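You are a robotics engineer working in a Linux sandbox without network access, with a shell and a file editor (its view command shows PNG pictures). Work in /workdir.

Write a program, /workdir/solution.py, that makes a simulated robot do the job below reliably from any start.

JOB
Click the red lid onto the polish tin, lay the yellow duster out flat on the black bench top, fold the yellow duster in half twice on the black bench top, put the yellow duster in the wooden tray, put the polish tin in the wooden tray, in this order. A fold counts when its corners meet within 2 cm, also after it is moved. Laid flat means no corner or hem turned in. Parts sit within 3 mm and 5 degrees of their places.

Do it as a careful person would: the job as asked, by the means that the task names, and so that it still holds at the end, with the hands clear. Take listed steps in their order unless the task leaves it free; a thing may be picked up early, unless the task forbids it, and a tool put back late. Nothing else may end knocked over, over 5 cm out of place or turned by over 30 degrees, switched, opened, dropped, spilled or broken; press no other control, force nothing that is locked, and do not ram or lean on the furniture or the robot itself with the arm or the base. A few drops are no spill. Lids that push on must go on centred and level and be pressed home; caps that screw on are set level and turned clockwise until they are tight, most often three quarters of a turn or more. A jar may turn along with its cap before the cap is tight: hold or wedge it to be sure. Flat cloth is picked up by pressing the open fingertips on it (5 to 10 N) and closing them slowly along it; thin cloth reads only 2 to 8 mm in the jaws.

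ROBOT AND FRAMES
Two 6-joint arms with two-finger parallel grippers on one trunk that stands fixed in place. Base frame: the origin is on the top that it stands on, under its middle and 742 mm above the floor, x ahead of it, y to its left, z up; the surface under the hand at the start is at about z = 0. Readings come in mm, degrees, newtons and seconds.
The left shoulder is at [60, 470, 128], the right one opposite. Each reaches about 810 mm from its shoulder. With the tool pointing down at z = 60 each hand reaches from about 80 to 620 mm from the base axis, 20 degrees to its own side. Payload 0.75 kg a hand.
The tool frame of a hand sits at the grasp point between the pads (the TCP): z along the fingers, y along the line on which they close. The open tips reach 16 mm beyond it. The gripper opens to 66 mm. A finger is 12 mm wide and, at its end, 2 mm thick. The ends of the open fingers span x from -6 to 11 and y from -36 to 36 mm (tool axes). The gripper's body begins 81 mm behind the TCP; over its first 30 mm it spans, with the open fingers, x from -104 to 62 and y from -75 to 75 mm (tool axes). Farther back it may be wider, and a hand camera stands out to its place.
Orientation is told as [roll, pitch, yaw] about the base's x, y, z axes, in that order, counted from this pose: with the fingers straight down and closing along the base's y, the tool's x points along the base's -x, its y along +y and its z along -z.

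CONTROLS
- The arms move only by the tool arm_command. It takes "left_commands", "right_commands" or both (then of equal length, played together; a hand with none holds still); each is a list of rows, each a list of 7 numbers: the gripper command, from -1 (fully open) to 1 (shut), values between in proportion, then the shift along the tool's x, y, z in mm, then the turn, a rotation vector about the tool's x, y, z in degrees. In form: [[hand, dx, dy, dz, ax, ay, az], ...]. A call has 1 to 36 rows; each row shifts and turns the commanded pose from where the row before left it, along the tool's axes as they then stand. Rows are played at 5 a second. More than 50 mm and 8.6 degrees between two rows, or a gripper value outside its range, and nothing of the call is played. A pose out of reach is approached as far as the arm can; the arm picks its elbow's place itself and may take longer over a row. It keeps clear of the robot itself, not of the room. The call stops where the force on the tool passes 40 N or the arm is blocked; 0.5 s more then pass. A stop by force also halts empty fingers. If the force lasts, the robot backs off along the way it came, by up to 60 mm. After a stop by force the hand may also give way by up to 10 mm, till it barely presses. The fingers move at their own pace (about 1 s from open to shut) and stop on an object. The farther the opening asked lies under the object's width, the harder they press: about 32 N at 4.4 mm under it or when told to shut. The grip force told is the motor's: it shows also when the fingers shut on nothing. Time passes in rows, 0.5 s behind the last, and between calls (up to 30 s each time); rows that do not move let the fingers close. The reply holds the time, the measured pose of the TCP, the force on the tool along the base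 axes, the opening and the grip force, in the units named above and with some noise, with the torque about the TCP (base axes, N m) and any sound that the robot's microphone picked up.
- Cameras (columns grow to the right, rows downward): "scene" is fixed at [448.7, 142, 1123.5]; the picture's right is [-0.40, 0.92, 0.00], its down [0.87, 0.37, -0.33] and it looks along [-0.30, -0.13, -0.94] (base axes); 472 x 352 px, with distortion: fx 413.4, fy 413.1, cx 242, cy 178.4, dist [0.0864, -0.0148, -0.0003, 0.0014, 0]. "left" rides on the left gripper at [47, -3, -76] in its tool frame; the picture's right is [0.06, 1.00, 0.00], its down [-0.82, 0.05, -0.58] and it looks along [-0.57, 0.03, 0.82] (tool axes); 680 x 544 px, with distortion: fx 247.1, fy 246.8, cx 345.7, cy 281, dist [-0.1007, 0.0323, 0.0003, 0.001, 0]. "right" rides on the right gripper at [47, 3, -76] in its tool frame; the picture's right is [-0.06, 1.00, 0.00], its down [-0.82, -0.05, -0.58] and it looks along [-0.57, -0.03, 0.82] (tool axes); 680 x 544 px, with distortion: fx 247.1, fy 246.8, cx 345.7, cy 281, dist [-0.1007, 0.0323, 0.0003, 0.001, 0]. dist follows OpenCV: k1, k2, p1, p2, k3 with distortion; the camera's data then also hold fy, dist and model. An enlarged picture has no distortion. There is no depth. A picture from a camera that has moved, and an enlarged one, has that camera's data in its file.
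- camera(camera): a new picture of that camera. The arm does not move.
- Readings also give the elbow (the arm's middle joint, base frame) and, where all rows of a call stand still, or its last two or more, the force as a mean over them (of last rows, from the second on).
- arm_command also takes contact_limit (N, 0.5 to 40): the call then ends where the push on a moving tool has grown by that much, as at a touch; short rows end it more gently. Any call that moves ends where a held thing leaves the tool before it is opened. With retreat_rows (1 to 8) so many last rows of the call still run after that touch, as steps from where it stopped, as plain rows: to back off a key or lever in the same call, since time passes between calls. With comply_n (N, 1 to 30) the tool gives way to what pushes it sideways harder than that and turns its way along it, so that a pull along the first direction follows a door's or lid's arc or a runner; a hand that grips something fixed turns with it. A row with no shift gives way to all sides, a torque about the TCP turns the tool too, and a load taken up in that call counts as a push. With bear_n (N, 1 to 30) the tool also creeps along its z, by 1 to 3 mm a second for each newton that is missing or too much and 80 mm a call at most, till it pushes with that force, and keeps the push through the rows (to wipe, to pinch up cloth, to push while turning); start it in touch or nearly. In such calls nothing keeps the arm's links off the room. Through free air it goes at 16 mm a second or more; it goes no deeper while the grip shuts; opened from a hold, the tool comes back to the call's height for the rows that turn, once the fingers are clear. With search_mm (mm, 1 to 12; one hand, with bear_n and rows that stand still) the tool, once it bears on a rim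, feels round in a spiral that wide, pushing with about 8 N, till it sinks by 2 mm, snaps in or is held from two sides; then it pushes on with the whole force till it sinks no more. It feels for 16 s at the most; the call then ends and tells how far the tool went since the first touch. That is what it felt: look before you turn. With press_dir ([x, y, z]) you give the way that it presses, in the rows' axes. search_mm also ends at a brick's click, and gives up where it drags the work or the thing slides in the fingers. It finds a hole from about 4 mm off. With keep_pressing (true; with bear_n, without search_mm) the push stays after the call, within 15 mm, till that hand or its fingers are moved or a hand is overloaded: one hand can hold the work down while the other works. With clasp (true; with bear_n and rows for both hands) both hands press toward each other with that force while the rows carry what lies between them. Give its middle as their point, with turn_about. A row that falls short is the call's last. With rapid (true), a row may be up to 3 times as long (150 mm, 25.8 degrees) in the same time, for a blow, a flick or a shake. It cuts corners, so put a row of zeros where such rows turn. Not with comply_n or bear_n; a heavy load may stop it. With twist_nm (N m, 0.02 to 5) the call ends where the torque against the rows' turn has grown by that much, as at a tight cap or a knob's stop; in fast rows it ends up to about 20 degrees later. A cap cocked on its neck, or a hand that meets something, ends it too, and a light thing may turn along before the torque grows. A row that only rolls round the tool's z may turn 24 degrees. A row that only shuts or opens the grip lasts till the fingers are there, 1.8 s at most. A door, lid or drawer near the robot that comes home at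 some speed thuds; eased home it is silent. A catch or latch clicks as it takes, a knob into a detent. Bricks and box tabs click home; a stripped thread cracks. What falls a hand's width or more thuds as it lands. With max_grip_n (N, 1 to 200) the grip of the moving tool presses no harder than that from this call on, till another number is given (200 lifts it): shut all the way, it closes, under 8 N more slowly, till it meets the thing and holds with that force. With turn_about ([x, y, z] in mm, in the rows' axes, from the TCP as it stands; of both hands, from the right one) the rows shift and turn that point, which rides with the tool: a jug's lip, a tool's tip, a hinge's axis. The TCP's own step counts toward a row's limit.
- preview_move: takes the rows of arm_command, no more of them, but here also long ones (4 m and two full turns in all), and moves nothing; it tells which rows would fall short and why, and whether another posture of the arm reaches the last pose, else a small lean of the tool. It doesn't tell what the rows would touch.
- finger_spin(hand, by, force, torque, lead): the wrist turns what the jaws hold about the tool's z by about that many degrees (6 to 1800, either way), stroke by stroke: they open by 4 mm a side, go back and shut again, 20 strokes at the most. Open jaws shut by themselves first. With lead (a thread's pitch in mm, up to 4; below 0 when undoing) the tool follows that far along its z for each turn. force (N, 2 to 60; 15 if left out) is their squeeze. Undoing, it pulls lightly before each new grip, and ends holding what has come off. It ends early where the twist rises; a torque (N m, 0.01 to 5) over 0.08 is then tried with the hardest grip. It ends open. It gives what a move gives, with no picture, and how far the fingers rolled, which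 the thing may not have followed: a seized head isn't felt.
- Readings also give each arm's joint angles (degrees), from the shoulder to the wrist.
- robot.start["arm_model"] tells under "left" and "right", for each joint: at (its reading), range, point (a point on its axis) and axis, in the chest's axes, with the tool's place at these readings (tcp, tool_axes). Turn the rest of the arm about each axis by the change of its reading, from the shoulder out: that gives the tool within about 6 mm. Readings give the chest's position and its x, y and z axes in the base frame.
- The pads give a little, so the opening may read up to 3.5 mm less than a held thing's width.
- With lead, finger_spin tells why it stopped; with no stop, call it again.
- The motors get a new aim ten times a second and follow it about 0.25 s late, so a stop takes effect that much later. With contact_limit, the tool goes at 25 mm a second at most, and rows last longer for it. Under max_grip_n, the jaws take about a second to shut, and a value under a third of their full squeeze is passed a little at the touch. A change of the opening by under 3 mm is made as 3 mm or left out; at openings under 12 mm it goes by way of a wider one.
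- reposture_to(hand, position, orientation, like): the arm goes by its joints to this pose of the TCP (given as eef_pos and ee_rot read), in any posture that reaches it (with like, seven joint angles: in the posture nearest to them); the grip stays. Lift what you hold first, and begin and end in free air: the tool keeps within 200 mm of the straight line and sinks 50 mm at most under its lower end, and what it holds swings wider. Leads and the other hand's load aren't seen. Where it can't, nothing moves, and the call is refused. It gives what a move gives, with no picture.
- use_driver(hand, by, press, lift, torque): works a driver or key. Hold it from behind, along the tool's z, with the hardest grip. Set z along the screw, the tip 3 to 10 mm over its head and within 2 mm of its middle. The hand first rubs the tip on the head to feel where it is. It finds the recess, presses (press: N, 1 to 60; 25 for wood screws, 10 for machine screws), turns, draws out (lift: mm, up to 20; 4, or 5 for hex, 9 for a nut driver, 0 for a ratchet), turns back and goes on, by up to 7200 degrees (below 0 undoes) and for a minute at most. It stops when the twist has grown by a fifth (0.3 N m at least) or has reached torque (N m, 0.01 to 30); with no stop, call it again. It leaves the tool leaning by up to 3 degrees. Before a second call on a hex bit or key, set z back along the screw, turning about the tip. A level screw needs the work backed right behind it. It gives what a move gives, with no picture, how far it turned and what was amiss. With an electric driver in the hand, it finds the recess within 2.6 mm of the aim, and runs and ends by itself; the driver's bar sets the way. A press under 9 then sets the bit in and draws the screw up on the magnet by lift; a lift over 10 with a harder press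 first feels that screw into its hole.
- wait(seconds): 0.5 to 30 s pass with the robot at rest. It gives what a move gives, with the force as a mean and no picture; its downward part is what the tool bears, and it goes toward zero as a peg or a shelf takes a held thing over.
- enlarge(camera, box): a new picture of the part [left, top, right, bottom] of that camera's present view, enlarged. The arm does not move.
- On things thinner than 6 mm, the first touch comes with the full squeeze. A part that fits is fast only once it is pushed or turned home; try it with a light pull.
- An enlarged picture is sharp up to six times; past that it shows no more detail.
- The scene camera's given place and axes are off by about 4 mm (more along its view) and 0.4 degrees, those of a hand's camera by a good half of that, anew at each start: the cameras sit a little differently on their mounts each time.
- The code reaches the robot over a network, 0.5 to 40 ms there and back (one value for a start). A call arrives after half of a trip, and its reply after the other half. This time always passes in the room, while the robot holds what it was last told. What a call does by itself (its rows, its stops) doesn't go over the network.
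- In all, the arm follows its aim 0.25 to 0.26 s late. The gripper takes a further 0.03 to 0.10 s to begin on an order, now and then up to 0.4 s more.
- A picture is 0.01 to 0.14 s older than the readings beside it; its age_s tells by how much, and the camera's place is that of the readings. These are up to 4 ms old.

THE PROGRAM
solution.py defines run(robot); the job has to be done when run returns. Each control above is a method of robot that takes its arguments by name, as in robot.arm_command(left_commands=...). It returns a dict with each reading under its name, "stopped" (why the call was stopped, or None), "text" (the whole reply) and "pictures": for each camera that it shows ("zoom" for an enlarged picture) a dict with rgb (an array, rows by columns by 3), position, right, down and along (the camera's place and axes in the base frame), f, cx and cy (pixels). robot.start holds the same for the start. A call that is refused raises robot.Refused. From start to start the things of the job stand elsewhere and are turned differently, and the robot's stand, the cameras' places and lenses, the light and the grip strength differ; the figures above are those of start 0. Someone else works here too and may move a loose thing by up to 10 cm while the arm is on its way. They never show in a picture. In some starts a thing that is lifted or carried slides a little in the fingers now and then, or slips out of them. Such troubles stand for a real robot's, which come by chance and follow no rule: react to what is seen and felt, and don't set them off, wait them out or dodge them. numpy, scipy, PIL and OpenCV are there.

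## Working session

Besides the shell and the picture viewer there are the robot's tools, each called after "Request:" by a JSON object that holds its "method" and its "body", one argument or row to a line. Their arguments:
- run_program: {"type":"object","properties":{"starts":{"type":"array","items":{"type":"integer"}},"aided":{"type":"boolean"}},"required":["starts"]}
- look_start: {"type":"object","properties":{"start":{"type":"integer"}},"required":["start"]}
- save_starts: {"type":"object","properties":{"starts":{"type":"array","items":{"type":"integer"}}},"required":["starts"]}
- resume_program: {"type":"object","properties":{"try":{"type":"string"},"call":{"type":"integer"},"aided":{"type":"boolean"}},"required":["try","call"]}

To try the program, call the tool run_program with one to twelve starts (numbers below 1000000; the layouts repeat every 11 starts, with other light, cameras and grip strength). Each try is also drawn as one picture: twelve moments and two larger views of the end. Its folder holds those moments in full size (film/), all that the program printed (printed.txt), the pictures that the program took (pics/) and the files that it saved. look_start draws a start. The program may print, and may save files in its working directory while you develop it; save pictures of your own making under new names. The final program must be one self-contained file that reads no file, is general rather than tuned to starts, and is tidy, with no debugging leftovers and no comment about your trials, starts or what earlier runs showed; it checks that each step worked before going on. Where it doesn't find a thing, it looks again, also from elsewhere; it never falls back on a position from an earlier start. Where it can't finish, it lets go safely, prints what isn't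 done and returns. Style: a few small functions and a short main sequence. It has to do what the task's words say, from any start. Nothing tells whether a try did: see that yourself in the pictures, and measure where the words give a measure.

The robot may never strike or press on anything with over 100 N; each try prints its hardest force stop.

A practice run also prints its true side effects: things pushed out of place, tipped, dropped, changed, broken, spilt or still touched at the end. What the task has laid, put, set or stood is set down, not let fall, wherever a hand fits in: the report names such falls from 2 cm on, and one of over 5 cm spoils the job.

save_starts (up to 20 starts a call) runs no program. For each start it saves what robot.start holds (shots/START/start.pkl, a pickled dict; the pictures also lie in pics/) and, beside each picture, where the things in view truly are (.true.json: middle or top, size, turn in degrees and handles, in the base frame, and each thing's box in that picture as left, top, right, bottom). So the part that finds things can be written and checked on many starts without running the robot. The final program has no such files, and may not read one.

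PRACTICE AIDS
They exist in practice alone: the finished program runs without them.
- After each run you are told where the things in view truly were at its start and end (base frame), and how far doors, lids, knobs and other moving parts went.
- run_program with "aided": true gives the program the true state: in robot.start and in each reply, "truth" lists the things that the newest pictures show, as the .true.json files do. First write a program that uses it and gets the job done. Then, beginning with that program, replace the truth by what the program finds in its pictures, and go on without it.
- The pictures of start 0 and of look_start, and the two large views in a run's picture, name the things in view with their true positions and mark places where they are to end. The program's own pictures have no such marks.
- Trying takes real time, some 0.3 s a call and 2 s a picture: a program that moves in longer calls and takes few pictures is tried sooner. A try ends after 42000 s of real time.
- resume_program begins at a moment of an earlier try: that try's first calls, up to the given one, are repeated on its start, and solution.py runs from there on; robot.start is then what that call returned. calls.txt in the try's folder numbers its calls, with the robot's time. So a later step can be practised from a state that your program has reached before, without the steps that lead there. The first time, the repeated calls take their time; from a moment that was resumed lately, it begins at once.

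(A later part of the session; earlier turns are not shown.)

```bash
cd /workdir && wc -l src/*.py dev/*.py && ls runs | tail -30 && cat build.sh
```

```text
   241 src/a_geometry.py
   124 src/b_calib.py
   141 src/c_rig.py
    63 src/d_setup.py
   103 src/e_find.py
   156 src/f_tin.py
   135 src/g_shape.py
   168 src/h_handle.py
   210 src/i_flatten.py
    63 src/j_fold.py
   106 src/k_tray.py
    38 src/l_main.py
    96 dev/ba.py
     5 dev/cached.py
    19 dev/caltest.py
    15 dev/camerr.py
    58 dev/devlib.py
    60 dev/devlib_cached.py
    15 dev/e18.py
     6 dev/e19.py
    26 dev/e20.py
    18 dev/e21.py
    17 dev/e22.py
    27 dev/e23.py
    17 dev/e24.py
    52 dev/e25.py
    13 dev/e26.py
    33 dev/e27.py
     9 dev/e28.py
     4 dev/ed.py
    46 dev/fake.py
     2 dev/fake2.py
     9 dev/fake3.py
     5 dev/fake4.py
    17 dev/fit.py
    14 dev/fr.py
    34 dev/full.py
   108 dev/lib0.py
    18 dev/mont.py
    15 dev/o1.py
    10 dev/o10.py
    12 dev/o11.py
    17 dev/o12.py
    19 dev/o13.py
    13 dev/o14.py
    18 dev/o15.py
    18 dev/o16.py
    14 dev/o17.py
    20 dev/o18.py
    19 dev/o19.py
     9 dev/o2.py
     8 dev/o20.py
    23 dev/o21.py
     7 dev/o22.py
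    12 dev/o23.py
    16 dev/o24.py
    11 dev/o25.py
    15 dev/o26.py
    21 dev/o27.py
    15 dev/o28.py
    16 dev/o29.py
    23 dev/o3.py
    22 dev/o30.py
    12 dev/o31.py
    16 dev/o32.py
    19 dev/o33.py
    20 dev/o4.py
    22 dev/o5.py
    24 dev/o6.py
    17 dev/o7.py
    22 dev/o8.py
    28 dev/o9.py
    24 dev/seq.py
    11 dev/t1.py
  2879 total
043_start110
043_start117
044_start100
044_start101
044_start102
044_start103
044_start104
044_start105
044_start106
044_start107
044_start108
044_start109
044_start110
044_start117
045_start100
046_start100
047_start100
048_start100
049_start200
049_start201
049_start202
049_start203
049_start204
049_start205
049_start206
049_start207
049_start208
049_start209
049_start210
049_start212
#!/bin/bash
cd /workdir; cat src/[a-y]_*.py dev/devlib.py "$@" > solution.py; python3 -m py_compile solution.py
```

```bash
cd /workdir && cat src/j_fold.py src/k_tray.py src/l_main.py
```

```text
# ---------------------------------------------------------------- folding the duster

def fold(rig, ends, insets, way, crease, drag, pinch, lean=0, stretch=0, tilt=0):
    """Pinch the cloth's middle line near both ends (far hand first), lift it so that the halves hang together, and lay them along a way.

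    The crease comes to lie at the given place, once the loose ends have been drawn straight over a length `drag`.
    """
    line = unit(ends[1] - ends[0])
    ahead = np.cross(line, Z) * np.sign(np.cross(line, Z) @ (way + 0.5 * X))
    drape = Drape(sum(ends) / 2, ahead, wrap(bearing(way) - bearing(ahead)), crease - (SIDE / 2 + drag) * way, SIDE / 2, drag, tilt)
    spots = {rig.far: ends[0] + insets[0] * line, rig.near: ends[1] - insets[1] * line}
    plan = {hand: first(plan_hand(hand, drape, spot, bearing(ahead), yaw, pinch.opening, stretch, lean)
                        for yaw in yaws_for(hand, spot, bearing(ahead))) for hand, spot in spots.items()}
    return all(plan.values()) and lift_and_lay(rig, plan, pinch)


def crossings(points, spot, line):
    """Where a line through a spot inside the outline enters and leaves it."""
    ahead, close = (points - spot) @ line, np.abs((points - spot) @ np.cross(line, Z)) < 25
    return [spot + np.median(ahead[close & (ahead * sign > 0)]) * line for sign in (-1, 1)]


def fold_once(rig, points):
    """Fold the flat duster into a strip whose crease faces the tray."""
    s, pairs = side(rig.near), by_hand(rig, squared(points))
    middle, line = sum(pairs.values()).mean(0) / 2, unit(pairs[rig.near].mean(0) - pairs[rig.far].mean(0))
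    return fold(rig, crossings(points, middle, line), (9, 9), -s * Y, vec(BACK + SIDE / 2, 13 * s, 0), 50, Pinch(47, 10))


def fold_again(rig, points):
    """Fold the strip into a square whose new crease faces the robot. The middle line stands square on the strip's open edge."""
    s, (a, b) = side(rig.near), by_hand(rig, corners(points))[rig.near]
    line = unit(np.cross(a - b, Z)) * np.sign(np.cross(a - b, Z)[1] * s)
    ends = crossings(points, (a + b) / 2 - SIDE / 4 * line, line)
    return fold(rig, ends, (10, 14), -X, vec(170, 68 * s, 0), 165, Pinch(46, 21, 28, 2.95), lean=30, stretch=-4, tilt=12)


def is_strip(points, slack):
    return is_folded(points, SIDE, SIDE / 2, slack)


def is_packet(points, slack):
    return is_folded(points, SIDE / 2, SIDE / 2, slack)


def leniency(rig):
    """How many mm more a folded outline may measure as the time for beginning anew runs out."""
    return np.interp(rig.reading["time_s"], (PATIENCE - 500, PATIENCE - 100), (0, 16))


def fold_twice(rig, points):
    """Make both folds, trying again where a pinch has left the duster as it was. Its outline, or None if a fold went wrong."""
    for step, before, after in ((fold_once, is_flat, is_strip), (fold_again, is_strip, is_packet)):
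        for _ in range(4):
            step(rig, points)
            points = survey(rig, 6)
            if not before(points, 12):
                break
        if not after(points, leniency(rig)):
            return None
    return points


# ---------------------------------------------------------------- the tray

FLOOR, INNER = 6.0, vec(153, 113)  # the height of the tray's floor, and half its inner length and width
Tray = namedtuple("Tray", "middle length across")  # `length` points ahead, `across` away from where the duster is folded
SCOOP, BITE = Pinch(46, 9), 30.0  # the folded duster is held so far from its last crease
# The way of the hand that holds it, on the bench and then over the tray: how far toward the crease, how high, and its tilt.
ASCENT = (SCOOP.opening / 2, 3, 6), (0, 45, 0), (-12, 110, 0), (-12, 180, 0)
DESCENT = (0, 178, -20), (0, 145, -20), (20, 117, -20), (64, 102, -20), (111, 57, -12), (132, 28, -4), (142, 11, 0), (156, 14, 0), (156, 80, 0)
SQUEEZE = 22.0  # how much farther than the walls allow the duster is pushed into the tray's corner


def locate_tray(rig):
    park(rig)
    middle, angle = search(rig, find_tray, "tray")
    length = heading(angle) * np.sign(heading(angle)[0])
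    return Tray(middle, length, np.cross(length, Z) * side(rig.near))


def room_in(tray, points):
    """How far the outermost of the points lies inside the tray's walls."""
    return (INNER - np.abs((points - tray.middle) @ np.column_stack([tray.length, tray.across]))).min()


def side_toward(points, way):
    """The way in which that side of a square outline faces which is turned most nearly to a given way."""
    box = frame(points)
    return max(unit(box - np.roll(box, 1, 0)), key=lambda normal: normal @ way)


def slide(rig, hand, start, goal):
    """Press the open fingers on the folded duster and slide it to a goal. True if it was still there."""
    rot, steps = aim(outward(hand, goal)), int(norm(goal - start) / 12) + 2
    path = [tipped(start + share * (goal - start) + 4 * Z, rot) for share in np.r_[0, 0, 0, 0, np.linspace(0, 1, steps), 1, 1]]
    if not (reachable(hand, *path[0]) and reachable(hand, *path[-1])):
        raise Trouble("the folded duster is out of reach")
    hover(rig, {hand: raised(path[0], 8)}, WIDEST, 6)
    there = undisturbed(rig)
    if there:
        rig.move({hand: [path[0]]}, pace=8)
        rig.nudge({hand: path}, bear_n=5)
    rig.lift([hand], 60)
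    return there


def plan_hoist(hand, points, crease, tray):
    """The poses in which a hand lifts the duster by the middle of its last crease and lays it into the tray; None if it cannot."""
    held = crossings(points, frame(points).mean(0), crease)[1] - BITE * crease
    touch, twist = at(tray.middle + (INNER[0] - 25) * tray.length, FLOOR), wrap(bearing(-tray.length) - bearing(crease))
    stops = [(place + ahead * way + z * Z, turned, tilt * np.cross(Z, way))
             for place, way, turned, course in ((held, crease, 0, ASCENT), (touch, -tray.length, twist, DESCENT)) for ahead, z, tilt in course]
    plans = ([reaching(hand, place, yaw + turned, (toward + turned,), (lean,), None, tilt) for place, turned, tilt in stops]
             for lean in range(0, 28, 3) for yaw in yaws_for(hand, held, bearing(crease)) for toward in (yaw, yaw + 180))
    return first(poses for poses in plans if all(poses))


def hoist(rig, hand, poses, middle):
    """Hold all four layers down with one fingertip, gather the crease against it, let the duster hang and lay it down."""
    hover(rig, {hand: raised(poses[0], 6)}, SCOOP.opening, 1.5)
    over = len(ASCENT) + 2
    if undisturbed(rig) and pinch_up(rig, {hand: poses[0]}, SCOOP, middle) and rig.move({hand: poses[1:over]}, pace=22, rest=3):
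        rig.move({hand: poses[over:-2]}, pace=18)
        rig.move({hand: [(*pose, 38) for pose in poses[-2:]]}, pace=8)
    else:
        let_go(rig, [hand])


def square_up(rig, points, tray):
    """Push the duster's loose corners into the tray's corner, whose walls even the layers. True if it was still there."""
    ways = np.array([tray.length, -tray.across])
    start = at(frame(points).mean(0) - 34 * ways.sum(0), FLOOR)
    return slide(rig, rig.far, start, start + (INNER + SQUEEZE - ((points - tray.middle) @ ways.T).max(0)) @ ways)


def put_in_tray(rig, points):
    """Lay the folded duster into the front end of the tray. True if it lies there, still folded."""
    crease, squared_up = -X, False
    for _ in range(8):
        tray, middle, crease = locate_tray(rig), frame(points).mean(0), side_toward(points, crease)
        if squared_up and room_in(tray, points) > -12:
            return True
        if room_in(tray, middle) > 30:
            squared_up = square_up(rig, points, tray)
        elif poses := plan_hoist(rig.far, points, crease, tray):
            hoist(rig, rig.far, poses, middle)
        else:
            slide(rig, rig.near, middle, vec(240, 70 * side(rig.near), 0))
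        points = survey(rig, 10)
        if not is_packet(points, 30 if squared_up else 14 + leniency(rig)):
            break
    return False


def pack_tin(rig):
    """Stand the tin in the free end of the tray; the near hand first passes it to where the far one can reach it."""
    for _ in range(8):
        tray, tin, points = locate_tray(rig), find_tin(rig), survey(rig, 10)
        if room_in(tray, tin) > 22:
            return
        if norm((tin - SHOULDER[rig.far])[:2]) < 565:
            places = [tray.middle + along * tray.length + across * tray.across for along in (-108, 108) for across in (-45, 0, 45)]
            move_tin(rig, rig.far, tin, at(min(places, key=lambda place: depth(points, place)), FLOOR), 44)
        else:
            move_tin(rig, rig.near, tin, vec(260, 25 * side(rig.near), 0), 12)
    raise Trouble("the tin is not in the tray")


# ---------------------------------------------------------------- the job

def pack_duster(rig):
    """Lay the duster out, fold it twice and put it in the tray, beginning anew wherever the folds are spoilt."""
    clear_bench(rig)
    while True:
        packet = fold_twice(rig, lay_out(rig))
        if packet is not None and put_in_tray(rig, packet):
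            return


def give_up(rig):
    """Bring whatever is held down to the bench, and let go of it."""
    for hand in HANDS:
        point, rot = rig.pose(hand)
        if rig.opening[hand] == 0 and holds_cloth(rig, hand):
            rig.move({hand: [(at(point, TIP + 3), rot)]}, pace=8, contact_limit=8)
            rig.grip([hand], WIDEST)


STEPS = (("the lid is not on the tin", close_tin),
         ("the duster is not folded and in the tray", pack_duster),
         ("the tin is not in the tray", pack_tin))


def run(robot):
    rig, left = Rig(robot), list(STEPS)
    try:
        get_ready(rig)
        while left:
            left[0][1](rig)
            left.pop(0)
    except (Trouble, robot.Refused) as trouble:
        print(f"Stopped, as {trouble}:", "; ".join(name for name, _ in left))
        give_up(rig)
    park(rig)
```

```bash
cd /workdir && cat src/g_shape.py src/h_handle.py
```

```text
# ---------------------------------------------------------------- the duster's shape

SIDE = 314.0  # the duster's side
Edge = namedtuple("Edge", "worth a b length")  # a stretch of the outline, counter-clockwise from a to b
Corner = namedtuple("Corner", "place out tip short sharp")  # where it belongs, its way out, the outline's tip there and its state


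def evened(points):
    """An outline made counter-clockwise and smooth, with a point every 2 mm."""
    points = gaussian_filter1d(points[::1 if cv2.contourArea(np.float32(points[:, :2]), True) > 0 else -1], 1.0, axis=0, mode="wrap")
    way = np.r_[0, np.cumsum(norm(np.diff(points, axis=0)))]
    return np.column_stack([np.interp(np.arange(0, way[-1], 2), way, column) for column in (points * vec(1, 1, 0)).T])


def survey(rig, z=3.0):
    """With the hands out of the way, the duster's outline."""
    park(rig, rest=2)
    rough = search(rig, lambda picture: find_duster(picture, z), "duster")
    middle, radius = cv2.minEnclosingCircle(np.float32(rough[:, :2]))
    points = find_duster(rig.look_at(at(middle, 0), radius + 35), z)
    return evened(rough if points is None or area(points) < 0.6 * area(rough) else points)


def undisturbed(rig):
    """Whether the scene camera shows no duster where its last picture showed bare bench."""
    before = rig.scene
    bare = cv2.erode(np.uint8((before["rgb"].max(2) < 140) & ~coloured(before, *YELLOW)), disc(2)) > 0
    return (coloured(rig.look("scene"), *YELLOW) & bare).sum() < 150


def cover(points):
    """The share of the whole duster's area that an outline holds."""
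    return area(points) / SIDE ** 2


def bends(points, reach):
    """How far the outline turns at each point, seen over so many mm to either side."""
    before, after = points - np.roll(points, reach // 2, 0), np.roll(points, -reach // 2, 0) - points
    return wrap(bearing(after.T) - bearing(before.T))


def kinks(points):
    """The numbers of the points at which the outline turns, and how much each looks like a corner of the duster."""
    bend = bends(points, 16)
    found = np.flatnonzero((np.abs(bend) == maximum_filter1d(np.abs(bend), 13, mode="wrap")) & (np.abs(bend) > 22))
    legs = np.minimum(*(norm(points[np.roll(found, step)] - points[found]) for step in (1, -1)))
    square = np.interp(bends(points, 40)[found], (52, 78, 95, 135), (0, 1, 1, 0))
    return found, square * np.interp(bend[found], (40, 68), (0, 1)) * np.interp(legs, (30, 80), (0.6, 1))


def edge_along(stretch, likeness):
    """A stretch of the outline, worth the more the longer and straighter it is and the more its ends look like corners."""
    a, b = stretch[0], stretch[-1]
    length = norm(b - a)
    wave = np.abs((stretch - a) @ np.cross(unit(b - a), Z)).max()
    if length > SIDE + 14:
        a, b = (a, a + (b - a) * 280 / length) if likeness[0] > likeness[1] else (b + (a - b) * 280 / length, b)
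        likeness, length = [0.5 * max(likeness), 0], 280
    whole = min(likeness) > 0.4 and length > SIDE - 30
    worth = length / SIDE * (0.2 + sum(likeness)) * (0.15 + np.exp(-(wave / (8 + 0.04 * length)) ** 2))
    return Edge(worth, a, b, min(length + 10, SIDE - 3) if whole else length)


def edges(points):
    """The stretches between kinks of the outline that two hands can take."""
    found, likeness = kinks(points)
    stretches = {(i, j): np.roll(points, -found[i], 0)[:(found[j] - found[i]) % len(points) + 1] for i, j in permutations(range(len(found)), 2)}
    return [edge_along(stretch, likeness[list(ends)]) for ends, stretch in stretches.items()
            if norm(stretch[-1] - stretch[0]) > max(135, 1.5 * len(stretch))]


def frame(points):
    """The corners of the smallest rectangle round an outline."""
    return np.column_stack([cv2.boxPoints(cv2.minAreaRect(np.float32(points[:, :2]))), np.zeros(4)])


def corners(points):
    """The four points of a roughly rectangular outline that reach farthest into the corners of its frame."""
    box = frame(points)
    ways = unit(box - np.roll(box, 1, 0)) + unit(box - np.roll(box, -1, 0))
    return points[(points @ ways.T).argmax(0)]


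def by_hand(rig, quad):
    """The corners of a rectangle in pairs, by the hand on whose side they lie."""
    return dict(zip((rig.far, rig.near), np.split(quad[np.argsort(quad[:, 1] * side(rig.near))], 2)))


def sides(quad):
    return norm(quad - np.roll(quad, 1, 0))


def squared(points):
    """The points at which the straightened sides of a roughly rectangular outline meet."""
    quad, lines = corners(points), []
    for a, b in zip(quad, np.roll(quad, 1, 0)):
        along, aside = (points - a) @ (b - a) / norm(b - a) ** 2, (points - a) @ np.cross(unit(b - a), Z)
        dx, dy, x, y = cv2.fitLine(np.float32(points[(abs(along - 0.5) < 0.36) & (abs(aside) < 50), :2]), cv2.DIST_HUBER, 0, 0.01, 0.01)[:, 0]
        lines.append(np.cross(vec(x, y, 1), vec(x + dx, y + dy, 1)))
    meetings = np.cross(lines, np.roll(lines, 1, 0))
    return meetings / meetings[:, 2:] - Z


def whole_square(points):
    """The corners of the whole duster, laid over a nearly flat outline. The tip of one that is turned in is not sharp."""
    quad, bend, found = squared(points), bends(points, 20), []
    angle = np.degrees(np.angle((((quad - quad.mean(0)) @ [1, 1j, 0]) ** 4).sum())) / 4
    for out in map(heading, angle + np.arange(0, 360, 90)):
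        place = quad.mean(0) + SIDE / np.sqrt(2) * out
        k = (points @ out - 100 * (np.abs((points - place) @ np.cross(out, Z)) > 16)).argmax()
        found.append(Corner(place, out, points[k], (place - points[k]) @ out, bend[k] > 56))
    return found


def flaw(corner):
    return max(corner.short, 0) + 10 * (not corner.sharp)


def flawed_sides(points):
    """The sides of a nearly flat duster, worth the more the more their corners need opening."""
    square = whole_square(points)
    return [Edge(1 + (flaw(a) + flaw(b)) / 15, a.place, b.place, SIDE - 3) for a, b in zip(square, square[1:] + square[:1])]


def is_flat(points, slack=0):
    """Whether the outline is the whole square, with no corner or hem missing."""
    return cover(points) > 0.965 and sides(squared(points)).min() > SIDE - 14 and max(map(flaw, whole_square(points))) < 15 + slack


def is_folded(points, length, width, slack=0):
    """Whether the outline fills a rectangle no larger than well met corners make it."""
    excess = np.sort(sides(frame(points))[:2]) - (width, length)
    return np.abs(excess).max() < 14 + slack and excess.sum() < 16.5 + slack and area(points) > (0.9 - slack / 200) * length * width


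# ---------------------------------------------------------------- handling the duster

FRONT = 394.0  # no fingertip presses farther ahead than this
BACK, LANE = 76.0, 26.0  # the duster is laid out ahead of x = BACK, from LANE beside the trunk's middle outward
FOOT = 192.0, 342.0  # no fingertip slides behind this x and beyond this y, where the arms stand
OVERHANG, ROCK = 80.0, 3.0  # how far held corners are let down beyond the bench's front; how far a pressing hand is rolled
Pinch = namedtuple("Pinch", "opening force slant thickness", defaults=[0, 0])  # `thickness`: what the jaws read with all layers in them
# An edge or crease, known by its middle and the way it faces, is lifted, turned by `twist` and laid down along that way.
# So much cloth is `hanging` from it; that first meets the bench at `touch` and is drawn on by `drag`; the hands `tilt` back.
Drape = namedtuple("Drape", "middle facing twist touch hanging drag tilt", defaults=[0])


def pinch_spot(points, target, closing, opening, margin):
    """The spot nearest to a target at which both open fingertips are on the cloth; None if there is none near."""
    grid = Map(target, 90, 1)
    cloth = cv2.fillPoly(np.zeros((grid.size,) * 2, np.uint8), [np.int32(grid.cell(points).round())], 1)
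    room = cv2.distanceTransform(cloth * (grid.places[..., 0] < FRONT + margin), cv2.DIST_L2, 3)
    free = np.ones(room.shape, bool)
    for offset in [a * heading(closing) + b * heading(closing + 90) for a in (-opening / 2 - 2, opening / 2 + 2) for b in (-6, 6)]:
        free &= cv2.warpAffine(room, np.column_stack([np.eye(2), -offset[:2]]), room.shape) > margin
    spots = grid.places[free]
    return spots[norm(spots - target).argmin()] if len(spots) and norm(spots - target).min() < 55 else None


def holds_cloth(rig, hand):
    return rig.width(hand) > 0.4


def hover(rig, poses, opening, within=2.5):
    """Bring the opened fingers to just above their poses."""
    above = {hand: backed(pose, 90) for hand, pose in poses.items()}
    rig.swing({hand: (point - 25 * heading(outward(hand, point)) * (not reachable(hand, point, rot)), rot, opening) for hand, (point, rot) in above.items()})
    rig.move({hand: [backed(pose, 40), raised(pose, 12)] for hand, pose in poses.items()}, pace=20, ease=True)
    rig.settle({hand: raised(pose, 11) for hand, pose in poses.items()}, within)


def pressing(rig, hands, force, slant=0):
    """The options of a call in which hands that lean alike press downward."""
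    down = turn(slant * Y) @ -np.mean([rig.read_pose(hand)[1][2] for hand in hands], 0)
    return {"bear_n": force, "press_dir": down.tolist()}


def rock(rig, angles, press):
    """Roll pressing hands about the middle of their fingertips, so that one tip bears more. The heights of those middles."""
    paths = {}
    for hand, angle in angles.items():
        pose = rig.pose(hand)
        paths[hand] = [pose] + [tipped(fingertips(pose), turn(angle * unit(np.cross(pose[1][:, 1], Z))) @ pose[1])] * 2
    rig.nudge(paths, keep_pressing=True, **press)
    return vec(*(fingertips(rig.pose(hand))[2] for hand in angles))


def press_and_shut(rig, draws, pinch):
    """Press the open fingers down, rock them to feel at which roll both tips bear alike, and shut them as the hands are drawn aside."""
    press = pressing(rig, draws, pinch.force, pinch.slant)
    rig.grip(draws, pinch.opening, 5, keep_pressing=True, **press)
    one, another = (rock(rig, dict.fromkeys(draws, angle), press) for angle in (ROCK, -2 * ROCK))
    rock(rig, dict(zip(draws, ROCK - np.clip(np.degrees((one - another) / (pinch.opening + 2)), -ROCK, ROCK))), press)
    steps = ((0, 1), (0.25, 1), (0.45, 0.8), (0.65, 0.6), (0.85, 0.4), (1, 0), (1, 0))
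    rig.nudge({hand: [(point + way * draw, rot, width * pinch.opening) for way, width in steps]
               for hand, draw in draws.items() for point, rot in [rig.pose(hand)]}, **press)
    if pinch.force > 15:
        rig.grip(draws, 0, 6, **{**press, "bear_n": 4})


def pinch_up(rig, poses, pinch, middle=None):
    """From just above, pinch the cloth and lift it a little. True if every hand holds.

    So as not to drag the cloth, a fingertip that is nearer to its middle is kept still: the hand moves inward as the fingers shut.
    A hand that has missed a layer smooths the cloth out again by opening, and pinches once more.
    """
    rig.move({hand: [raised(pose, 3)] for hand, pose in poses.items()}, pace=8)
    middle = np.mean([point for point, _ in poses.values()], 0) if middle is None else middle
    draws = {hand: np.clip((middle - point) @ rot[:, 1] / (0.7 * norm(middle - point) + 1), -1, 1) * rot[:, 1] * pinch.opening / 2
             for hand, (point, rot) in poses.items()}
    alike = np.ptp([rot[2] for _, rot in poses.values()], axis=0).max() < 0.3
    for group in [draws] if alike else [{hand: draw} for hand, draw in draws.items()]:
        for wider in (0, 5, 10):
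            if group:
                press_and_shut(rig, group, pinch._replace(opening=pinch.opening + wider))
            group = {hand: np.zeros(3) for hand in group if rig.width(hand) < pinch.thickness}
    rig.lift(poses)
    return all(holds_cloth(rig, hand) for hand in poses)


def let_go(rig, hands, opening=50):
    rig.grip(hands, opening)
    rig.move({hand: [backed(rig.pose(hand), 70)] for hand in hands}, pace=25)


def follow(rig, paths, pace, rest=0):
    """Move through the poses; where the cloth leaves a hand on the way, go on to the last of them."""
    if not rig.move(paths, pace, rest=rest):
        rig.move({hand: path[-1:] for hand, path in paths.items()}, pace, rest=rest)


def trail(rig, hand, start, end):
    """Hang the held duster from one place, draw it down along the bench to another and let go."""
    point, rot = rig.pose(hand)
    up = [at(point, 130), *np.linspace(at(point, 200), start, 5)[1:]]
    tips = [*up, *np.linspace(start, at(end, 18), 9)[1:]]
    roll = wrap(bearing(-rot[:, 0]) - outward(hand, point))
    poses = [reaching(hand, tip, outward(hand, tip) + roll * 0.6 ** k) for k, tip in enumerate(tips)]
    if rig.move({hand: [pose for pose in poses[:len(up)] if pose]}, pace=40, rest=5) and holds_cloth(rig, hand):
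        rig.move({hand: [pose for pose in poses[len(up):] if pose]}, pace=30)
    let_go(rig, [hand])


def stations(drape):
    """On the way up and down: the edge's middle, its twist, how steeply the cloth hangs from it and the hands' share of the tilt."""
    way, length = turn(drape.twist * Z) @ drape.facing, drape.hanging
    top, end = drape.touch - 15 * way, length + drape.drag
    up = [(at(drape.middle + share * (top - drape.middle), height * (length + 24)), share * drape.twist, slope, 0)
          for share, height, slope in ((0, 0.25, 0), (0.1, 0.6, 60), (0.3, 0.9, 90), (0.55, 1, 90), (0.8, 1, 90), (1, 1, 90))]
    falls = [(22, length - 12, 90, 0.2), (22 + 0.35 * length, 0.8 * length, 75, 0.4)]
    if length < SIDE and drape.drag < 100:
        falls += [(0.86 * length, 0.44 * length, 50, 0.8), (length + 5, 22, 20, 1), (length + 25, 12, 0, 1), (end, 12, 0, 1)]
    else:
        falls += [(0.72 * end, 0.44 * length, 50, 0.8), (end - 22, 30, 20, 1), (end, 13, 0, 1)]
    down = [(at(drape.touch + ahead * way, z), drape.twist, slope, tilt) for ahead, z, slope, tilt in falls]
    return up, down


def plan_hand(hand, drape, spot, closing, yaw, opening, stretch, lean=0):
    """The poses in which a hand pinches, rises, lays down and leaves; None if it cannot."""
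    line = np.cross(drape.facing, Z)
    line *= np.sign(line @ (spot - drape.middle))
    gather = 0.375 * opening * np.abs(np.array([line, drape.facing]) @ heading(closing))
    aside, behind = (spot - drape.middle) @ line - gather[0] + stretch, gather[1] - (spot - drape.middle) @ drape.facing
    up, down = stations(drape)
    away = [(down[-1][0] + turn(drape.twist * Z) @ (ahead * gather[1] / (0.375 * opening) * drape.facing) + z * Z, drape.twist, 0, tilt)
            for ahead, z, tilt in ((11, 0, 0.6), (23, 0, 0.2), (30, 18, 0), (30, 75, 0))]
    poses = [reaching(hand, spot, yaw, (yaw, yaw + 180), range(lean, 48, 2), (drape.middle + gather[0] * line, line))]
    for middle, twist, slope, tilt in up + down + away:
        if poses[-1] is None:
            break
        out, way = (turn(twist * Z) @ v for v in (line, drape.facing))
        tip = middle + aside * out - behind * (np.cos(np.radians(slope)) * way + np.sin(np.radians(slope)) * Z)
        towards = [bearing(-out), *(outward(hand, tip) + vec(0, -35, 35)), bearing(-tip)]
        poses.append(first(reaching(hand, tip, yaw + twist + slack, towards, range(lean, 64, 4), (middle, out), tilt * drape.tilt * np.cross(Z, way))
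                           for slack in (0, -20, 20)))
    if poses[-1] is None or np.abs(np.diff([inverse(hand, *pose) for pose in poses], axis=0)).max() > 90:
        return None
    return poses[0], poses[1:1 + len(up)], poses[1 + len(up):-4], [(*pose, width) for pose, width in zip(poses[-4:], (30, 60, 60, 60))]


def yaws_for(hand, spot, closing):
    """Both ways of closing the fingers along a bearing, the easier first."""
    return sorted((closing + 90, closing - 90), key=lambda yaw: abs(wrap(yaw - outward(hand, spot))))


def first(options, shunned=lambda option: False):
    """The first option that is there, a shunned one only if there is no other."""
    spare = None
    for option in filter(None, options):
        if not shunned(option):
            return option
        spare = spare or option
    return spare


def lay_down(rig, plan):
    """Lift the pinched cloth, let it hang, lay it down and leave it."""
    follow(rig, {hand: poses[1] for hand, poses in plan.items()}, 35, rest=3)
    follow(rig, {hand: poses[2] for hand, poses in plan.items()}, 24)
    rig.move({hand: poses[3] for hand, poses in plan.items()}, pace=16)
```

```bash
cd /workdir && cat src/i_flatten.py; cat old/src_044/k_tray.py
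```

```text
# ---------------------------------------------------------------- laying the duster out

PATIENCE = 1400.0  # after so many seconds the duster is not laid out any more


def fetch(rig, points, height):
    """Grab the heap where it is nearest to the free bench and draw it out there. Where the hand has left it."""
    hand, s = rig.near, side(rig.near)
    inner = min(20, 0.2 * np.sqrt(area(points)))
    spots = [spot for spot in Map(points.mean(0), 200, 5).places.reshape(-1, 3) if depth(points, spot) > inner]
    spot = min(spots, key=lambda spot: abs(spot[0] - 230) + 0.3 * abs(spot[1] - 200 * s) + 5 * max(0, 150 - norm(spot + 25 * X)))
    yaw, toward = (0, -140 * s) if spot[0] < 30 else (outward(hand, spot),) * 2
    pose = first(pose for lean in range(24, 60, 4) for pose in [tipped(at(spot, height), aim(yaw, lean, toward))] if reachable(hand, *pose))
    if pose is None:
        raise Trouble("the duster is out of reach")
    porch = vec(np.clip(spot[0], 80, 400), 230 * s, 220), aim(bearing(-pose[1][:, 0]))
    rig.swing({hand: porch})
    rig.move({hand: [backed(pose, 130)]})
    if undisturbed(rig):
        rig.move({hand: [pose]}, pace=25)
        rig.grip([hand], 0)
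    rig.move({hand: [backed(pose, 130), raised(porch, 110)]}, pace=35)
    if rig.opening[hand] == 0 and holds_cloth(rig, hand):
        trail(rig, hand, vec(240, 400 * s, 380), vec(240, 10 * s, 0))
    return vec(240, 10 * s, 0)


def draw_out(rig, points, held, pinch):
    """Hang the duster from a corner, or else from the tip farthest from where it was last held. Where the hand has left it."""
    hand, s = rig.near, side(rig.near)
    found, likeness = kinks(points)
    worth = norm(points[found] - held) * (0.3 + likeness) * (bends(points, 16)[found] > 0)
    poses = (reaching(hand, spot, yaw, (yaw, yaw + 180), range(0, 48, 2))
             for tip in points[found[np.argsort(-worth)]]
             for closing in bearing(points[norm(points - tip) < 45].mean(0) - tip) + vec(0, 45, -45)
             for spot in [pinch_spot(points, tip, closing, pinch.opening, 2)] if spot is not None
             for yaw in yaws_for(hand, spot, closing)[:1])
    pose = first(poses)
    if pose is None:
        return fetch(rig, points, 6)
    hover(rig, {hand: pose}, pinch.opening)
    if not pinch_up(rig, {hand: pose}, pinch):
        let_go(rig, [hand])
        return held
    trail(rig, hand, vec(135, -10 * s, 425), vec(360, 410 * s, 0))
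    return vec(360, 410 * s, 0)


def sheet_drape(rig, edge, way, overhang):
    """How the duster is lifted by an edge and laid down along a way.

    Backward its tail is drawn up over the bench's front. Forward the held corners may be let go beyond it, where they hang out.
    """
    outside = unit(np.cross(edge.b - edge.a, Z))
    head, drag = (BACK, 70) if way[0] < 0 else (BACK + SIDE + overhang, 24 + overhang)
    touch = vec(head, (LANE + edge.length / 2) * side(rig.near), 0) - (SIDE + drag) * way
    return Drape((edge.a + edge.b) / 2, outside, wrap(bearing(way) - bearing(outside)), touch, SIDE, drag)


def choices(rig, points, laid, repeats):
    """Each edge with each way of laying it down and their worth, the best first.

    A short edge that was held last is seldom a hem, and a turned-in hem stays in as long as it runs along the way.
    Only a duster that is nearly open keeps enough weight on the bench to hang over its front.
    """
    found, nearly = [], cover(points) > 0.78
    for edge in flawed_sides(points) if cover(points) > 0.97 else edges(points):
        for way, weight in ((-X, 0.3 if nearly else 1.0), (X, 1.0)):
            drape = sheet_drape(rig, edge, way, OVERHANG * nearly)
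            weight *= np.interp(edge.length, (270, 300), (0.35, 0.8)) if drape.facing @ laid > 0.85 else 1
            weight *= 0.75 ** repeats if abs(drape.twist) < 45 else 1
            found += [(edge.worth * weight, edge, drape)] * int(abs(drape.twist) < 125)
    return sorted(found, key=lambda choice: -choice[0])


def awkward(poses):
    """Whether a hand would have to pinch leaning at the back of the bench, where its hold is least sure."""
    point, rot = poses[0]
    return point[0] < 155 and rot[2, 2] > -0.945


def plan_sheet(rig, points, edge, drape, opening, margin):
    """The poses of both hands, which close along the corners' diagonals where they can; None if that is out of reach."""
    ends = sorted((edge.a, edge.b), key=lambda end: side(rig.near) * (turn(drape.twist * Z) @ end)[1])
    plan = {}
    for hand, end in zip((rig.far, rig.near), ends):
        options = (plan_hand(hand, drape, spot, closing, yaw, opening, 1 + (edge.length - norm(edge.b - edge.a)) / 2)
                   for slant in (45, 65, 90, -45, 0)
                   for closing in [bearing(drape.facing) + slant * np.sign(np.cross(drape.facing, end - drape.middle)[2])]
                   for spot in [pinch_spot(points, points[norm(points - end).argmin()], closing, opening, margin)] if spot is not None
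                   for yaw in yaws_for(hand, spot, closing))
        plan[hand] = first(options, awkward)
        if plan[hand] is None:
            return None
    return plan, drape


def lift_and_lay(rig, plan, pinch):
    """Pinch the cloth with both hands and lay it down as planned. True if both held."""
    poses = {hand: plan[hand][0] for hand in HANDS}
    hover(rig, poses, pinch.opening, 1.5)
    if undisturbed(rig) and pinch_up(rig, poses, pinch):
        lay_down(rig, plan)
        return True
    let_go(rig, HANDS)
    return False


def pull(hand, points, tip, way, fence):
    """The pose in which the shut fingers press just inside a tip of the outline, and the way; None if they cannot draw it so."""
    spot = tip + 10 * unit(points[norm(points - tip) < 16].mean(0) - tip)
    if spot[0] > FRONT or any(x < FOOT[0] and abs(y) > FOOT[1] for x, y, _ in np.linspace(spot, spot + way, 20)):
        return None
    poses = (touching(spot, aim(yaw, lean)) for lean in sorted(range(-48, 49, 6), key=abs) for yaw in outward(hand, spot + way) + vec(0, 45, -45, 90, -90))
    return first(((point, rot), way) for point, rot in poses
                 if all(has_room(p, rot, fence) and reachable(hand, p, rot) for p in (point, point + way, point - 60 * rot[:, 2])))


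def corner_pulls(points):
    """For each hand, the pull on its corner that lies farthest short of its place; none unless all four tips show."""
    square, found = whole_square(points), {}
    middle = np.mean([corner.place for corner in square], 0)
    if all(corner.sharp and norm(corner.place - corner.tip) < 55 for corner in square):
        for corner in sorted(square, key=flaw):
            hand = "left" if corner.out[1] > 0 else "right"
            option = corner.short > 10 and pull(hand, points, corner.tip, corner.place - corner.tip + 8 * corner.out, (middle, side(hand) * Y))
            found.update({hand: option} if option else {})
    return found


def tail_pulls(rig, points):
    """The pulls on the rear corners that bring the duster back from over the bench's front, and square to it."""
    tips = {hand: points[(points @ (side(hand) * Y - X)).argmax()] for hand in HANDS}
    span, middle, s = tips["left"] - tips["right"], sum(tips.values()) / 2, side(rig.near)
    spread = 3 + (norm(span) - span[1]) / 2
    inward = -s * max(0, s * tips[rig.near][1] + spread + 8 - FOOT[1])
    found = {hand: pull(hand, points, tip, vec(BACK - 10 - tip[0], inward + spread * side(hand), 0), (middle, side(hand) * Y)) for hand, tip in tips.items()}
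    if span[1] < 170 or abs(span[0]) > 0.45 * span[1] or not all(found.values()):
        tips = {rig.near: points[points[:, 0].argmin()]}
        found = {hand: pull(hand, points, tip, vec(max(BACK - 10 - tip[0], -110), 0, 0), None) for hand, tip in tips.items()}
    return found if all(found.values()) and max(tip[0] for tip in tips.values()) > BACK + 6 else {}


def tug(rig, pulls):
    """Press the shut fingers on tips of the duster and draw these along the bench."""
    hover(rig, {hand: pose for hand, (pose, _) in pulls.items()}, 0.0, 1.5)
    if undisturbed(rig):
        rig.move({hand: [raised(pose, 2)] for hand, (pose, _) in pulls.items()}, pace=8)
        shares = np.r_[0, 0, 0, np.linspace(0, 1, 4 + int(max(norm(way) for _, way in pulls.values()) / 12))]
        rig.nudge({hand: [(point + share * way, rot) for share in shares] for hand, ((point, rot), way) in pulls.items()}, **pressing(rig, pulls, 4))
    rig.lift(pulls, 60)


def bring_over(rig, points):
    """Pinch the duster where it lies on the tray's side, and draw it out on the free bench."""
    hand, s = rig.far, side(rig.near)
    spots = Map(points.mean(0), 80, 8).places.reshape(-1, 3)
    spot = max(spots, key=lambda spot: depth(points, spot))
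    pose = reaching(hand, at(spot, FLOOR), outward(hand, spot))
    if pose is None:
        raise Trouble("the duster is out of reach")
    hover(rig, {hand: raised(pose, 30)}, 56, 6)
    if undisturbed(rig) and pinch_up(rig, {hand: pose}, Pinch(56, 12)):
        trail(rig, hand, vec(260, -30 * s, 340), vec(260, 170 * s, 0))
    else:
        let_go(rig, [hand])


def slides(rig, points, done):
    """The pulls along the bench that the duster needs before it is judged, given how many it has had since it was lifted."""
    pulls = tail_pulls(rig, points) if done < 1 + (cover(points) > 0.7) and points[:, 0].max() > FRONT + 7 else {}
    return pulls or (corner_pulls(points) if done < 3 and cover(points) > 0.9 else {})


def lay_out(rig):
    """Hang the duster from ever better tips and edges till it lies flat. Its outline."""
    held, laid, drawn, misses, repeats, slid, near_misses = np.zeros(3), np.zeros(3), False, 0, 0, 0, 0
    for number in count():
        points = survey(rig)
        pulls = slides(rig, points, slid) if number else {}
        slid = (slid + 1) * bool(pulls)
        if pulls:
            tug(rig, pulls)
            continue
        if number and is_flat(points, 12 * min(near_misses, 1)):
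            return points
        if rig.reading["time_s"] > PATIENCE:
            raise Trouble("the time for laying the duster out is up")
        near_misses += cover(points) > 0.98
        if points[:, 1].mean() * side(rig.far) > 60:
            bring_over(rig, points)
            continue
        if not 60 < points[:, 0].mean() < 400:
            held, laid, drawn = fetch(rig, survey(rig, 20), 15 - 4 * (number % 3)), np.zeros(3), False
            continue
        pinch = Pinch(48 + 3 * (misses % 4), 11 + 2 * (misses % 3))
        least = 0.03 if drawn or cover(points) > 0.6 else 0.3 if cover(points) > 0.33 else np.inf
        plans = (plan_sheet(rig, points, edge, drape, pinch.opening, 5 + 2 * (misses % 4))
                 for worth, edge, drape in choices(rig, points, laid, repeats)[misses // 3:][:8] if worth > least)
        found = first(plans, lambda option: misses and any(map(awkward, option[0].values())))
        if found is None:
            before, held = held, draw_out(rig, points, held, pinch)
            laid, drawn, misses, repeats = np.zeros(3), held is not before, (misses + 1) * (held is before), 0
        elif lift_and_lay(rig, found[0], pinch):
            laid = turn(found[1].twist * Z) @ found[1].facing
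            held, drawn, misses, repeats = found[1].touch + SIDE * laid, False, 0, (repeats + 1) * (abs(found[1].twist) < 45)
        else:
            misses += 1


# ---------------------------------------------------------------- the tray

FLOOR, INNER = 6.0, vec(153, 113)  # the height of the tray's floor, and half its inner length and width
Tray = namedtuple("Tray", "middle length across")  # `length` points ahead, `across` away from where the duster is folded
# The way of the duster's closed corner from the rim on: along and across the tray from the duster's place, height, and the duster's slant.
COURSE = ((68, -114, 56, 25), (35, -45, 56, 25), (-7, 46, FLOOR + 30, 30), (-50, 60, FLOOR + 11, 42))


def locate_tray(rig):
    park(rig)
    middle, angle = search(rig, find_tray, "tray")
    length = heading(angle) * np.sign(heading(angle)[0])
    return Tray(middle, length, np.cross(length, Z) * side(rig.near))


def room_in(tray, points):
    """How far the outermost of the points lies inside the tray's walls."""
    return (INNER - np.abs((points - tray.middle) @ np.column_stack([tray.length, tray.across]))).min()


def corner_toward(points, way):
    """The way from the middle of a square outline to that corner which lies most nearly along a given way."""
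    quad = corners(points)
    return max(unit(quad - quad.mean(0)), key=lambda diagonal: diagonal @ way)


def slanted(tray, angle):
    """The way across the tray, turned so far toward its back."""
    return np.cos(np.radians(angle)) * tray.across - np.sin(np.radians(angle)) * tray.length


def steer(rig, hand, start, goal, twist):
    """Press the open fingers on the folded duster, and slide it to a goal while turning it by `twist`."""
    yaw, count = outward(hand, goal) - twist / 2, int(max(abs(twist) / 7, norm(goal - start) / 12)) + 2
    path = [tipped(start + share * (goal - start) + 4 * Z, aim(yaw + share * twist)) for share in np.r_[0, 0, 0, 0, np.linspace(0, 1, count)]]
    if not (reachable(hand, *path[0]) and reachable(hand, *path[-1])):
        raise Trouble("the folded duster is out of reach")
    hover(rig, {hand: raised(path[0], 8)}, WIDEST, 6)
    if undisturbed(rig):
        rig.move({hand: [path[0]]}, pace=8)
        rig.nudge({hand: path}, bear_n=5)
    rig.lift([hand], 60)


def tow(rig, points, out, tray, slot, bite):
    """Hold all four layers down with one fingertip, gather the closed corner against it and draw the duster over the rim."""
    hand, reach, pinch = rig.far, points @ out, Pinch(bite + 16, 9)
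    tip = points[reach > reach.max() - 25].mean(0)
    held = tip + (reach.max() - bite - tip @ out) * out
    stops = [(held + pinch.opening / 2 * out + 3 * Z, out), (held + 25 * out + 48 * Z, out)]
    stops += [(at(slot + along * tray.length + across * tray.across, z), slanted(tray, angle)) for along, across, z, angle in COURSE]
    stops += [(stops[-1][0] + 14 * stops[-1][1] + z * Z, stops[-1][1]) for z in (3, 70)]
    poses = first(poses for yaw in yaws_for(hand, held, bearing(out))
                  for poses in [[reaching(hand, place, yaw + bearing(way) - bearing(out), (yaw, yaw + 180), range(0, 48, 2), None,
                                          6 * np.cross(Z, way) * (place is stops[0][0])) for place, way in stops]] if all(poses))
    if poses is None:
        raise Trouble("the tray is out of reach")
    hover(rig, {hand: raised(poses[0], 6)}, pinch.opening, 1.5)
    if undisturbed(rig) and pinch_up(rig, {hand: poses[0]}, pinch, corners(points).mean(0)) and rig.move({hand: poses[1:-2]}, pace=16):
        rig.move({hand: [(*pose, 38) for pose in poses[-2:]]}, pace=8)
    else:
        let_go(rig, [hand])


def slide_into_tray(rig, points):
    """Bring the folded duster into one end of the tray. True if it lies there, still folded."""
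    closed = side(rig.far) * Y - X
    for attempt in range(8):
        tray = locate_tray(rig)
        if room_in(tray, points) > -2:
            return True
        slot = tray.middle + 38 * np.sign(150.5 - tray.middle[0]) * tray.length
        berth = slot + 130 * tray.length - 266 * tray.across
        middle, closed = corners(points).mean(0), corner_toward(points, closed)
        twist = wrap(bearing(slanted(tray, 25)) - bearing(closed))
        if room_in(tray, middle) > 0:
            steer(rig, rig.far, at(middle, FLOOR), at(slot, FLOOR), 0)
        elif abs(twist) > 12 or norm(berth - middle) > 25 or (middle - berth) @ tray.across > 12:
            steer(rig, min(HANDS, key=lambda hand: max(norm(at(place, 0) - SHOULDER[hand]) for place in (middle, berth))), middle, berth, twist)
            closed = slanted(tray, 25)
        else:
            tow(rig, points, closed, tray, slot, 36 + attempt)
        points = survey(rig, 10)
        if not is_packet(points):
            break
    return False


def pack_tin(rig):
    """Stand the tin in the free end of the tray; the near hand first passes it to where the far one can reach it."""
    for _ in range(8):
        tray, tin, points = locate_tray(rig), find_tin(rig), survey(rig, 10)
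        if room_in(tray, tin) > 22:
            return
        if norm((tin - SHOULDER[rig.far])[:2]) < 565:
            places = [tray.middle + along * tray.length + across * tray.across for along in (-108, 108) for across in (-45, 0, 45)]
            move_tin(rig, rig.far, tin, at(min(places, key=lambda place: depth(points, place)), FLOOR), 44)
        else:
            move_tin(rig, rig.near, tin, vec(260, 25 * side(rig.near), 0), 12)
    raise Trouble("the tin is not in the tray")
```

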